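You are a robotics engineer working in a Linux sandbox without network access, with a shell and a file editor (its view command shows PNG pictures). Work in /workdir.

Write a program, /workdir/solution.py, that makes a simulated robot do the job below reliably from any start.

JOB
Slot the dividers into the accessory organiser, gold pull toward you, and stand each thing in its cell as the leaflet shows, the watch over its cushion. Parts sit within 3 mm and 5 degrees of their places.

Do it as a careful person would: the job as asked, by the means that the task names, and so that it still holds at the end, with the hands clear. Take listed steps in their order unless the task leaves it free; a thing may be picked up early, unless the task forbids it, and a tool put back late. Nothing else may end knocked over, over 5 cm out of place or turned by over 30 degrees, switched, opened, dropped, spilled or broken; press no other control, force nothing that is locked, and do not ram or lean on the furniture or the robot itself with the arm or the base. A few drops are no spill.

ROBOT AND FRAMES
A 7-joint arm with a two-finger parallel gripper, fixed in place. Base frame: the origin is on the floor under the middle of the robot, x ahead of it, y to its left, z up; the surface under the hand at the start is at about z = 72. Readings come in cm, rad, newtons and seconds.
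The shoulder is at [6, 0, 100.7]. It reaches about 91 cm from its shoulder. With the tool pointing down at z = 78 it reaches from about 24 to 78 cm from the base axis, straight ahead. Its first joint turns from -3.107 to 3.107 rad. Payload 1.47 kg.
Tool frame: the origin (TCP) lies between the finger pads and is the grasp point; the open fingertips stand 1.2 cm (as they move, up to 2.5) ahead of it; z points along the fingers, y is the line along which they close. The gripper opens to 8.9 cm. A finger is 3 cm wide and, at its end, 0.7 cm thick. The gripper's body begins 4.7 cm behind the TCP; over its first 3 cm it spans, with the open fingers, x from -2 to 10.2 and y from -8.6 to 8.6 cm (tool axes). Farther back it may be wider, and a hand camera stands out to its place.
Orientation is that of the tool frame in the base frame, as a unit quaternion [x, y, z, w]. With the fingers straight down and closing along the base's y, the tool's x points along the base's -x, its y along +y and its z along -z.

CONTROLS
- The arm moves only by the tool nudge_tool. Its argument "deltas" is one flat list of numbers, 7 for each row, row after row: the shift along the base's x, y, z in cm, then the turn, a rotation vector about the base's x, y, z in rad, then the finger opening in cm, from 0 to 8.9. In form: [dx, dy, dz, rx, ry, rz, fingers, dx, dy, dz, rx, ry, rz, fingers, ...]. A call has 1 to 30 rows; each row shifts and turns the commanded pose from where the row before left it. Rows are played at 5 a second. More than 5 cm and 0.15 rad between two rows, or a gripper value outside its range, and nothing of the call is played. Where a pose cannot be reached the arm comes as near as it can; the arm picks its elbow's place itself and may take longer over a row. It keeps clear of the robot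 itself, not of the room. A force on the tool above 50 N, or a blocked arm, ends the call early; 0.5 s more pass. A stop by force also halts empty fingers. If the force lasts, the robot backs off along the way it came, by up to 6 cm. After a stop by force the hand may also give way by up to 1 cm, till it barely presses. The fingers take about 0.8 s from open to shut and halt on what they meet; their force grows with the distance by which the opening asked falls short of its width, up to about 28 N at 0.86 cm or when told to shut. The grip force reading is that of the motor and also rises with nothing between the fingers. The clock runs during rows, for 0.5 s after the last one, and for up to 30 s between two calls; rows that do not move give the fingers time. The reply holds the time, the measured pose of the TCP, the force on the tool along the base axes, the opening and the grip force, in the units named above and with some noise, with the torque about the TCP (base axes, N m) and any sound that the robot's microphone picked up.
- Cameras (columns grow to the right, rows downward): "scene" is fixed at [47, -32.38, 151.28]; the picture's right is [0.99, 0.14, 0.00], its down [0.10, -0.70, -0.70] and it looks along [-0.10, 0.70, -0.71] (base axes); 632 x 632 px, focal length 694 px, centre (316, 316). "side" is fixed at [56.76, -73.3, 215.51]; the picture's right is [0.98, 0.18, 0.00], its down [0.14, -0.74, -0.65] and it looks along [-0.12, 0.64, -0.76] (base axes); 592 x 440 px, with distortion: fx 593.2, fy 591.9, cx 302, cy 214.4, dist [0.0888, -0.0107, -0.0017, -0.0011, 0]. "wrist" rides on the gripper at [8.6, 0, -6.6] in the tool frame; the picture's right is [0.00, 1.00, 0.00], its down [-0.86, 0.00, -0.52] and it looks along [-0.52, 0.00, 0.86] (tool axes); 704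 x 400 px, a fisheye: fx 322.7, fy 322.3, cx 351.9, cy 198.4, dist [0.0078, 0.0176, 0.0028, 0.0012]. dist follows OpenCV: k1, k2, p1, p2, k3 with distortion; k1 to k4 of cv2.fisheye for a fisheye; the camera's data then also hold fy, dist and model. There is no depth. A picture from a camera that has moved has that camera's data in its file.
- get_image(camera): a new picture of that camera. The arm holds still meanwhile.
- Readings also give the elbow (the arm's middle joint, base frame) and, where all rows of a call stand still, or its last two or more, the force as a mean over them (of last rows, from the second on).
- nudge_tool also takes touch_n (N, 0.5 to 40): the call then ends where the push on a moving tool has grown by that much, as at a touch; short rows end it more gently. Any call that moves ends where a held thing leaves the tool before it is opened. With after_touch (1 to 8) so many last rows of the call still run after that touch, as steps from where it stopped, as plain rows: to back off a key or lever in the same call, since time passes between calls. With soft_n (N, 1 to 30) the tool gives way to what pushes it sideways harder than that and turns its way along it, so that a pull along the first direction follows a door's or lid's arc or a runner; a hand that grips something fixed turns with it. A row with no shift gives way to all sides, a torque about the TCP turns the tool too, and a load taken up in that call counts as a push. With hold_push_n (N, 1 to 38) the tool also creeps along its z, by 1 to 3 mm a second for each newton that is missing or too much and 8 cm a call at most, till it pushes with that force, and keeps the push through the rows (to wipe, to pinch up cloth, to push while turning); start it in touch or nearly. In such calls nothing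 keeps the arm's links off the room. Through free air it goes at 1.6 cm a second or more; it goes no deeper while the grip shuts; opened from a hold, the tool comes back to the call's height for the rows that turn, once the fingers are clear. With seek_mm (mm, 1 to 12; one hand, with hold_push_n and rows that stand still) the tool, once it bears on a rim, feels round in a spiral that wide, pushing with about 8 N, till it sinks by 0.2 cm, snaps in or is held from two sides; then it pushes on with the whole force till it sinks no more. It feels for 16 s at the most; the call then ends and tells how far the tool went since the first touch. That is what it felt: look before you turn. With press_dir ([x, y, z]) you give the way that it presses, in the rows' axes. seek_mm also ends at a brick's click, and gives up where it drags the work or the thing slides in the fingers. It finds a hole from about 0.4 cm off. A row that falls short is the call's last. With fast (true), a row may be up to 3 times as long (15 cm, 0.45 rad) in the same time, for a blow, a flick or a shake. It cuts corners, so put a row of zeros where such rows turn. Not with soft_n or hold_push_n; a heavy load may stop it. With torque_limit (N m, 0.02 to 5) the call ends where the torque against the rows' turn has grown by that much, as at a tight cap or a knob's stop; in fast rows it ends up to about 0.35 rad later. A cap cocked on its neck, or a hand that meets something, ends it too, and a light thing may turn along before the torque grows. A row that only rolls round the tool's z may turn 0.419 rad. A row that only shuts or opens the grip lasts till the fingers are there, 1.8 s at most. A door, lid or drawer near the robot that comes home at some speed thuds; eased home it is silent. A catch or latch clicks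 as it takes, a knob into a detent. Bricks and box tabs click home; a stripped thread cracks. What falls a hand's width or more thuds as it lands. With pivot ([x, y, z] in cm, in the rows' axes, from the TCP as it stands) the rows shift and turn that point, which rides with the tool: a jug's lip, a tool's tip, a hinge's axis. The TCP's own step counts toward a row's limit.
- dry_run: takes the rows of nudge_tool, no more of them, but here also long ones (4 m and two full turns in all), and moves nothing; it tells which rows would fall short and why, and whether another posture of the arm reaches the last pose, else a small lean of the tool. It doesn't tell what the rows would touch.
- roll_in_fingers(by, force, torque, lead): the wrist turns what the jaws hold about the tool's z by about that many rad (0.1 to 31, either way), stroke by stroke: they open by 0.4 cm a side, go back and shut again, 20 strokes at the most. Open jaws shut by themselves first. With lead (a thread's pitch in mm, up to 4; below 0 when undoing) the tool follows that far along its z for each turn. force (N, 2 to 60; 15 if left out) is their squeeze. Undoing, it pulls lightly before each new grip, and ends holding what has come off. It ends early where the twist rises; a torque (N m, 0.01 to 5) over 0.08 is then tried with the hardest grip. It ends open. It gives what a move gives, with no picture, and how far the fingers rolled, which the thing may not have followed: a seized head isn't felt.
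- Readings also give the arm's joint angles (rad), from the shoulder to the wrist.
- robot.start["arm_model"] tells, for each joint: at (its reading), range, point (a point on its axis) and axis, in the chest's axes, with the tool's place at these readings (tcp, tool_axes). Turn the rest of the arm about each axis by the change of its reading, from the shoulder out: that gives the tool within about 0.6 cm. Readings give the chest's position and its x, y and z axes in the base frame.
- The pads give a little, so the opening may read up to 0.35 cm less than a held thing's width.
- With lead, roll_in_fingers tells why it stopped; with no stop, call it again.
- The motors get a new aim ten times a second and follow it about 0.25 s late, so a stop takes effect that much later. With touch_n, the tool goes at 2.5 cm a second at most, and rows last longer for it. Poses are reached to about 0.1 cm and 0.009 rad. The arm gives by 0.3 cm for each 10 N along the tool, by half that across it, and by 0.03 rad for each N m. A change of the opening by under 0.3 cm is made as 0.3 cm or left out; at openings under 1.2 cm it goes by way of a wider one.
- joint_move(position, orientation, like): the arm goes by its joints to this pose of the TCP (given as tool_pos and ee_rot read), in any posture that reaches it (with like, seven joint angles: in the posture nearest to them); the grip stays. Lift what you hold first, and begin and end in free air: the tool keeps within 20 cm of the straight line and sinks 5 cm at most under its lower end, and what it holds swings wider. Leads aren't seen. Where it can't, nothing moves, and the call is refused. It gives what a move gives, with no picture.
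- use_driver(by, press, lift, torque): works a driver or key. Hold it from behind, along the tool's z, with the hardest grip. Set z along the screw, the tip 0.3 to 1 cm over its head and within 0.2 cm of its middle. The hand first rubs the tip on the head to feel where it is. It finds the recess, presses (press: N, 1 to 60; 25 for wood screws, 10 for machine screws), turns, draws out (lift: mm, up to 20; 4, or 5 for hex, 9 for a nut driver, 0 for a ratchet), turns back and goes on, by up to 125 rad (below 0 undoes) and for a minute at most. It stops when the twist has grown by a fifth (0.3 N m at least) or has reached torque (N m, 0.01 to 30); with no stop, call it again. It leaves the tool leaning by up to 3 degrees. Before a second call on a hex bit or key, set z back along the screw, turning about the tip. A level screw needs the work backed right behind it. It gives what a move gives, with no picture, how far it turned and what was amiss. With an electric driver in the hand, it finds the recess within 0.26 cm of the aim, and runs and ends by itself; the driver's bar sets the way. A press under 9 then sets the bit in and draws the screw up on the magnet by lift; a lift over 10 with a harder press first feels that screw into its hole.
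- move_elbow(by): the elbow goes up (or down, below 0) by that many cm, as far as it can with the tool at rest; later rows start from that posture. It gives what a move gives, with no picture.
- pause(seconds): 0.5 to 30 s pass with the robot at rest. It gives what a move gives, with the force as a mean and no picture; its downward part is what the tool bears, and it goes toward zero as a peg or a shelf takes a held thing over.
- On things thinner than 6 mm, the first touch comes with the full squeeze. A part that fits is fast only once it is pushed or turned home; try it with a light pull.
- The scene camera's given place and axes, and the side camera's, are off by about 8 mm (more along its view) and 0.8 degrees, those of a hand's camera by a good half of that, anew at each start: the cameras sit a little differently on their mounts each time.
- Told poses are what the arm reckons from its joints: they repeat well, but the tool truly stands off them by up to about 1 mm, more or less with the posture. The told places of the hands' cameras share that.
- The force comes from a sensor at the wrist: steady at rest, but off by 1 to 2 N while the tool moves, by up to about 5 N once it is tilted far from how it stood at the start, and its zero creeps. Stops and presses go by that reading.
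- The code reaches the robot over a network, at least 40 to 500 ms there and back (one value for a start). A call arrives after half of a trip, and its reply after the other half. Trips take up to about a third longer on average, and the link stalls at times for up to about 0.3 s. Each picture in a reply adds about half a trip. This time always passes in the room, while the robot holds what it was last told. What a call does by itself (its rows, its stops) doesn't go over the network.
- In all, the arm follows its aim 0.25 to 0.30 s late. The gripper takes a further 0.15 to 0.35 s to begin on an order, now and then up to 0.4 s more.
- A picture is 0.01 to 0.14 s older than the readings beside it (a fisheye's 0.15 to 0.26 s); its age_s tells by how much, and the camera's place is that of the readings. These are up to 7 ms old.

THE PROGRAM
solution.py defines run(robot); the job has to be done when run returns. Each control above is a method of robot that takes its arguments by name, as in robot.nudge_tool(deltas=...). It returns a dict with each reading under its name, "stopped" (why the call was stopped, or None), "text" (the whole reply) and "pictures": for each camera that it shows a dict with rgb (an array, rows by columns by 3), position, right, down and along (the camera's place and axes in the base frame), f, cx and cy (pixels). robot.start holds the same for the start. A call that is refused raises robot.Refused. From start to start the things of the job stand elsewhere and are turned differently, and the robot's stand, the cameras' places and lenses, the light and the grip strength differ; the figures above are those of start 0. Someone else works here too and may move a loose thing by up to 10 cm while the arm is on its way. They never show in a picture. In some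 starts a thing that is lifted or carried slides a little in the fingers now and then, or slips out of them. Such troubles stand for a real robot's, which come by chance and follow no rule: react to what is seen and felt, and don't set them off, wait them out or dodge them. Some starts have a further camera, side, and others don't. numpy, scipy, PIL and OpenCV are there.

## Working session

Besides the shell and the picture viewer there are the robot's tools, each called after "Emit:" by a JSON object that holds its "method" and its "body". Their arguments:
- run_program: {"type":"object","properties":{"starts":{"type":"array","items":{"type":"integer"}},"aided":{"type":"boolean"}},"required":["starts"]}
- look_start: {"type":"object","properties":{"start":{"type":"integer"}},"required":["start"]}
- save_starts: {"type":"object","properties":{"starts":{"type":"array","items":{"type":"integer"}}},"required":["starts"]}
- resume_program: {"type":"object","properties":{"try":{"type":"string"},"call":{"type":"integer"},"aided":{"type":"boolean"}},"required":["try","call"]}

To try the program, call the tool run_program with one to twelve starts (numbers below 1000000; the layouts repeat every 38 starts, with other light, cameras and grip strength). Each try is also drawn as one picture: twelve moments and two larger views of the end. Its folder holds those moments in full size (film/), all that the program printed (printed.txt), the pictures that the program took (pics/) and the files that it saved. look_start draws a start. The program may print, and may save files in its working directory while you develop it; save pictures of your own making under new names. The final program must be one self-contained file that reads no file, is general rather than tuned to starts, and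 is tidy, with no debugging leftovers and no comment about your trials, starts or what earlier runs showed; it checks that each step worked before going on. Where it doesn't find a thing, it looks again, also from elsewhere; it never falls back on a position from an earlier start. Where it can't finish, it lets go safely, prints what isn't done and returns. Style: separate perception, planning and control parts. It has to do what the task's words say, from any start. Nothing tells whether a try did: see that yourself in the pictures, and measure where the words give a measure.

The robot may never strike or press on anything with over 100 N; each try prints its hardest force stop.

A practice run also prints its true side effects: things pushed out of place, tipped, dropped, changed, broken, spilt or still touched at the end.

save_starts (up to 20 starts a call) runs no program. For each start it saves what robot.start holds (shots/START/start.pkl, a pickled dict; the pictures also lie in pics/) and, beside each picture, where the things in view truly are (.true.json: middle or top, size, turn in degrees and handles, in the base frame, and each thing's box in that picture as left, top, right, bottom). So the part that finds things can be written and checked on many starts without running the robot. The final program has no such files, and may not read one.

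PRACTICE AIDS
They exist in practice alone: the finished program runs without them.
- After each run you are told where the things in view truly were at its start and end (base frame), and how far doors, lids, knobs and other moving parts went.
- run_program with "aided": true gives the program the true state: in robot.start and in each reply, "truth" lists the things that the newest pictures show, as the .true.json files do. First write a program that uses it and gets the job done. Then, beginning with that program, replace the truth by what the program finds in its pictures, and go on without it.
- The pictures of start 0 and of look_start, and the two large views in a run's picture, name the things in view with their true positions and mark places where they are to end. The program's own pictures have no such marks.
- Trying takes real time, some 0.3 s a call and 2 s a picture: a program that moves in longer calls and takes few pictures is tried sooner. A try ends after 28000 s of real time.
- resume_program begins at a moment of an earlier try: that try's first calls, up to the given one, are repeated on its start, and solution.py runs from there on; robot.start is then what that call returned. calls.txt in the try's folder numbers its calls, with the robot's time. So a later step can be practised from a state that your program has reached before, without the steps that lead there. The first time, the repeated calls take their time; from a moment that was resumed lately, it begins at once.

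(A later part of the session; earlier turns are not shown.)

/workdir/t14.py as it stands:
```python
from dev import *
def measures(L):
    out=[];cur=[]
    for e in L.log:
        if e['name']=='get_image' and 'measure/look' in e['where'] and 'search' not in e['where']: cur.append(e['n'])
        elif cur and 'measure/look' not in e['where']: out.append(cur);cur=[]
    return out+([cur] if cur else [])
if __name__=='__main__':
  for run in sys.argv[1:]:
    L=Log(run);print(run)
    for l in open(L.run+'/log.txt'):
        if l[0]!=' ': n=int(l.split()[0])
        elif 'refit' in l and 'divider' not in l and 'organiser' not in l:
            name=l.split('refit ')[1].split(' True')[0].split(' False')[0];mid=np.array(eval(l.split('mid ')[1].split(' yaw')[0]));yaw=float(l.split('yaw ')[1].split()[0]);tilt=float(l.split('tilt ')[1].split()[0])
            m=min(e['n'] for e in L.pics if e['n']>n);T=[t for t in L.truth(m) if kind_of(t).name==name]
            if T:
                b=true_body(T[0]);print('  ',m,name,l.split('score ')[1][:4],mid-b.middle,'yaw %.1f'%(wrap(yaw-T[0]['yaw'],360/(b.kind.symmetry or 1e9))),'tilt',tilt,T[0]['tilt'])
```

```bash
cd /workdir && python3 t14.py 015_start102 | cut -c1-120 | head -70; grep "refit organiser" runs/015_start102/log.txt | cut -c1-100 | head -40
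```

```text
015_start102
   287 tan belt 1.27 [-0.02  0.18  0.18] yaw -0.3 tilt 0.0 0
   342 tan belt 1.12 [-0.08  0.14  0.22] yaw 0.4 tilt 0.0 0
   365 tan belt 1.16 [-0.02  0.16  0.26] yaw 0.4 tilt 0.0 0
   371 scent bottle 0.92 [0.03 0.23 0.05] yaw 0.6 tilt 0.0 0
   432 purple ring case 0.98 [1.6  2.53 0.07] yaw 27.7 tilt 0.0 0
   436 scent bottle 0.62 [0.01 0.16 0.11] yaw -9.9 tilt 98.0 96
   461 scent bottle 0.64 [0.03 0.23 0.14] yaw -8.6 tilt 97.1 96
   495 scent bottle 0.70 [-0.13  0.24  0.19] yaw -8.1 tilt 98.1 96
   531 scent bottle 0.67 [-0.08  0.15  0.08] yaw -8.5 tilt 98.0 96
   565 scent bottle 0.67 [-0.08  0.18  0.02] yaw -9.0 tilt 98.5 96
   586 scent bottle 0.67 [-0.06  0.17  0.12] yaw -9.1 tilt 97.3 96
   620 scent bottle 0.66 [0.01 0.2  0.06] yaw -9.7 tilt 97.7 96
   635 navy belt 1.17 [0.04 0.16 0.15] yaw 0.2 tilt 0.0 0
   692 navy belt 0.97 [-0.08  0.19  0.14] yaw -0.2 tilt 0.0 0
   713 navy belt 0.95 [-0.05  0.19  0.23] yaw -0.8 tilt 0.0 0
   717 red varnish 0.92 [-0.04  0.19 -0.03] yaw -0.0 tilt 0.0 0
   740 red varnish 0.65 [-0.03  0.19  0.11] yaw -0.0 tilt 0.0 0
   761 red varnish 0.65 [-0.01  0.18  0.13] yaw -0.0 tilt 0.0 0
   767 watch cushion 0.90 [-0.02  0.16  0.17] yaw -0.0 tilt 0.0 0
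   790 watch cushion 0.96 [-0.05  0.17  0.23] yaw 0.0 tilt 0.0 0
   811 watch cushion 0.94 [-0.09  0.14  0.21] yaw 0.0 tilt 0.0 0
   832 watch cushion 0.88 [-0.08  0.2   0.2 ] yaw 0.0 tilt 0.0 0
   838 white varnish 1.02 [-0.09  0.19  0.08] yaw -0.0 tilt 0.0 0
   859 white varnish 0.88 [-0.04  0.22  0.14] yaw 0.0 tilt 0.0 0
   863 purple ring case 0.77 [-0.04  0.25  0.01] yaw 9.9 tilt 88.8 90
   884 purple ring case 1.11 [0.04 0.14 0.16] yaw 0.4 tilt 0.0 0
   907 purple ring case 0.88 [-0.08  0.21  0.19] yaw -0.4 tilt 0.0 0
   913 balm pot 0.93 [-0.03  0.18  0.05] yaw 0.0 tilt 0.0 0
   934 balm pot 0.73 [-0.06  0.13  0.08] yaw 0.0 tilt 0.0 0
   940 teal ring case 1.07 [-0.01  0.19  0.11] yaw -0.1 tilt 0.0 0
   963 teal ring case 0.88 [-0.12  0.17  0.27] yaw 0.1 tilt 0.0 0
   969 watch 1.08 [-0.01  0.23  0.14] yaw 0.3 tilt 0.0 0
   1026 watch 0.90 [-0.13  0.23  0.23] yaw 0.3 tilt 0.0 0
   1047 watch 0.92 [-0.15  0.16  0.21] yaw -0.8 tilt 0.0 0
   1068 watch 0.95 [-0.06  0.15  0.26] yaw 0.3 tilt 0.0 0
   1074 tan belt 1.08 [-0.08  0.2   0.14] yaw -0.3 tilt 0.0 0
   1074 navy belt 1.08 [-0.06  0.26  0.17] yaw -0.2 tilt 0.0 0
   1074 red varnish 0.71 [-0.08  0.18  0.02] yaw -0.0 tilt 0.0 0
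   1074 watch cushion 0.91 [-0.09  0.15  0.18] yaw 0.0 tilt 0.0 0
   1074 white varnish 0.87 [-0.06  0.21  0.11] yaw 0.0 tilt 0.0 0
   1074 purple ring case 0.82 [-0.06  0.18  0.26] yaw -0.6 tilt 0.0 0
   1074 balm pot 0.73 [-0.06  0.16  0.1 ] yaw 0.0 tilt 0.0 0
   1074 teal ring case 0.89 [-0.1   0.12  0.13] yaw 0.9 tilt 0.0 0
   1074 watch 1.01 [-0.06  0.14  0.23] yaw 0.7 tilt 0.0 0
   1084 scent bottle 0.71 [0.02 0.21 0.03] yaw -9.3 tilt 97.6 96
   1095 scent bottle 0.67 [0.01 0.24 0.17] yaw -10.0 tilt 97.4 96
   1106 scent bottle 0.69 [0.   0.24 0.06] yaw -9.4 tilt 97.3 96
   1117 scent bottle 0.70 [0.   0.24 0.06] yaw -9.8 tilt 97.4 96
   1128 scent bottle 0.72 [-0.01  0.19 -0.02] yaw -9.8 tilt 98.2 96
   1139 scent bottle 0.67 [-0.01  0.23  0.14] yaw -10.1 tilt 97.3 96
   1152 scent bottle 0.67 [0.01 0.22 0.05] yaw -9.6 tilt 97.8 96
   1163 scent bottle 0.69 [0.   0.21 0.03] yaw -10.1 tilt 97.7 96
   1174 watch cushion 0.84 [-0.11  0.1   0.2 ] yaw 0.0 tilt 0.0 0
   1185 watch cushion 0.85 [-0.11  0.12  0.2 ] yaw 0.0 tilt 0.0 0
   1196 watch cushion 0.81 [-0.08  0.1   0.22] yaw 0.0 tilt 0.0 0
   1207 watch cushion 0.88 [-0.1   0.1   0.19] yaw 0.0 tilt 0.0 0
   1218 watch cushion 0.86 [-0.1   0.09  0.22] yaw 0.0 tilt 0.0 0
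   1229 watch cushion 0.83 [-0.08  0.1   0.26] yaw 0.0 tilt 0.0 0
   1240 watch cushion 0.85 [-0.12  0.08  0.13] yaw 0.0 tilt 0.0 0
   1251 watch cushion 0.86 [-0.08  0.07  0.21] yaw 0.0 tilt 0.0 0
    # refit organiser True score 0.83 mid [47.4, 10.91, 75.15] yaw 2.4 tilt 0.0 (0.2s)
    # refit organiser True score 0.84 mid [46.11, 7.44, 75.16] yaw -89.6 tilt 0.0 (0.1s)
    # refit organiser True score 0.84 mid [46.11, 7.48, 75.14] yaw -89.5 tilt 0.0 (0.1s)
    # refit organiser True score 0.82 mid [46.12, 7.48, 75.14] yaw -89.5 tilt 0.0 (0.1s)
    # refit organiser True score 0.81 mid [46.04, 7.46, 75.14] yaw -89.4 tilt 0.0 (0.1s)
    # refit organiser True score 0.81 mid [46.03, 7.55, 75.12] yaw -89.3 tilt 0.0 (0.1s)
    # refit organiser True score 0.79 mid [46.05, 7.52, 75.13] yaw -89.3 tilt 0.0 (0.2s)
    # refit organiser True score 0.81 mid [46.04, 7.53, 75.11] yaw -89.4 tilt 0.0 (0.1s)
    # refit organiser True score 0.78 mid [46.04, 7.52, 75.12] yaw -89.3 tilt 0.0 (0.1s)
    # refit organiser True score 0.82 mid [46.06, 7.53, 75.12] yaw -89.4 tilt 0.0 (0.1s)
    # refit organiser True score 0.79 mid [46.05, 7.54, 75.16] yaw -89.3 tilt 0.0 (0.2s)
    # refit organiser True score 0.81 mid [46.07, 7.54, 75.14] yaw -89.3 tilt 0.0 (0.2s)
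    # refit organiser True score 0.81 mid [46.06, 7.52, 75.14] yaw -89.3 tilt 0.0 (0.1s)
    # refit organiser True score 0.81 mid [46.06, 7.54, 75.14] yaw -89.4 tilt 0.0 (0.1s)
    # refit organiser True score 0.80 mid [46.06, 7.53, 75.16] yaw -89.3 tilt 0.0 (0.1s)
    # refit organiser True score 0.82 mid [46.06, 7.56, 75.13] yaw -89.3 tilt 0.0 (0.1s)
    # refit organiser True score 0.80 mid [46.06, 7.53, 75.15] yaw -89.3 tilt 0.0 (0.2s)
    # refit organiser True score 0.80 mid [46.05, 7.54, 75.11] yaw -89.3 tilt 0.0 (0.1s)
    # refit organiser True score 0.80 mid [46.05, 7.55, 75.12] yaw -89.2 tilt 0.0 (0.1s)
    # refit organiser True score 0.79 mid [46.07, 7.56, 75.13] yaw -89.2 tilt 0.0 (0.1s)
    # refit organiser True score 0.92 mid [46.08, 7.55, 75.13] yaw -89.3 tilt 0.0 (0.1s)
    # refit organiser True score 0.91 mid [46.07, 7.54, 75.12] yaw -89.3 tilt 0.0 (0.1s)
    # refit organiser True score 0.91 mid [46.08, 7.53, 75.12] yaw -89.3 tilt 0.0 (0.1s)
    # refit organiser True score 0.79 mid [46.09, 7.54, 75.13] yaw -89.2 tilt 0.0 (0.1s)
    # refit organiser True score 0.77 mid [46.07, 7.52, 75.13] yaw -89.2 tilt 0.0 (0.1s)
    # refit organiser True score 0.78 mid [46.07, 7.51, 75.1] yaw -89.3 tilt 0.0 (0.1s)
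    # refit organiser True score 0.61 mid [46.1, 7.57, 75.16] yaw -89.3 tilt 0.0 (0.1s)
    # refit organiser True score 0.70 mid [46.05, 7.54, 75.11] yaw -89.3 tilt 0.0 (0.1s)
    # refit organiser True score 0.78 mid [46.08, 7.55, 75.12] yaw -89.3 tilt 0.0 (0.1s)
    # refit organiser True score 0.77 mid [46.06, 7.56, 75.11] yaw -89.3 tilt 0.0 (0.1s)
    # refit organiser True score 0.78 mid [46.08, 7.53, 75.13] yaw -89.3 tilt 0.0 (0.1s)
    # refit organiser True score 0.69 mid [46.05, 7.54, 75.08] yaw -89.3 tilt 0.0 (0.1s)
    # refit organiser True score 0.69 mid [46.07, 7.55, 75.13] yaw -89.3 tilt 0.0 (0.1s)
    # refit organiser True score 0.69 mid [46.07, 7.55, 75.13] yaw -89.3 tilt 0.0 (0.1s)
    # refit organiser True score 0.68 mid [46.07, 7.54, 75.12] yaw -89.3 tilt 0.0 (0.1s)
    # refit organiser True score 0.67 mid [46.06, 7.53, 75.11] yaw -89.3 tilt 0.0 (0.1s)
    # refit organiser True score 0.70 mid [46.07, 7.51, 75.11] yaw -89.3 tilt 0.0 (0.1s)
    # refit organiser True score 0.68 mid [46.08, 7.54, 75.11] yaw -89.3 tilt 0.0 (0.1s)
    # refit organiser True score 0.67 mid [46.05, 7.53, 75.11] yaw -89.3 tilt 0.0 (0.1s)
    # refit organiser True score 0.68 mid [46.05, 7.54, 75.11] yaw -89.3 tilt 0.0 (0.1s)
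```

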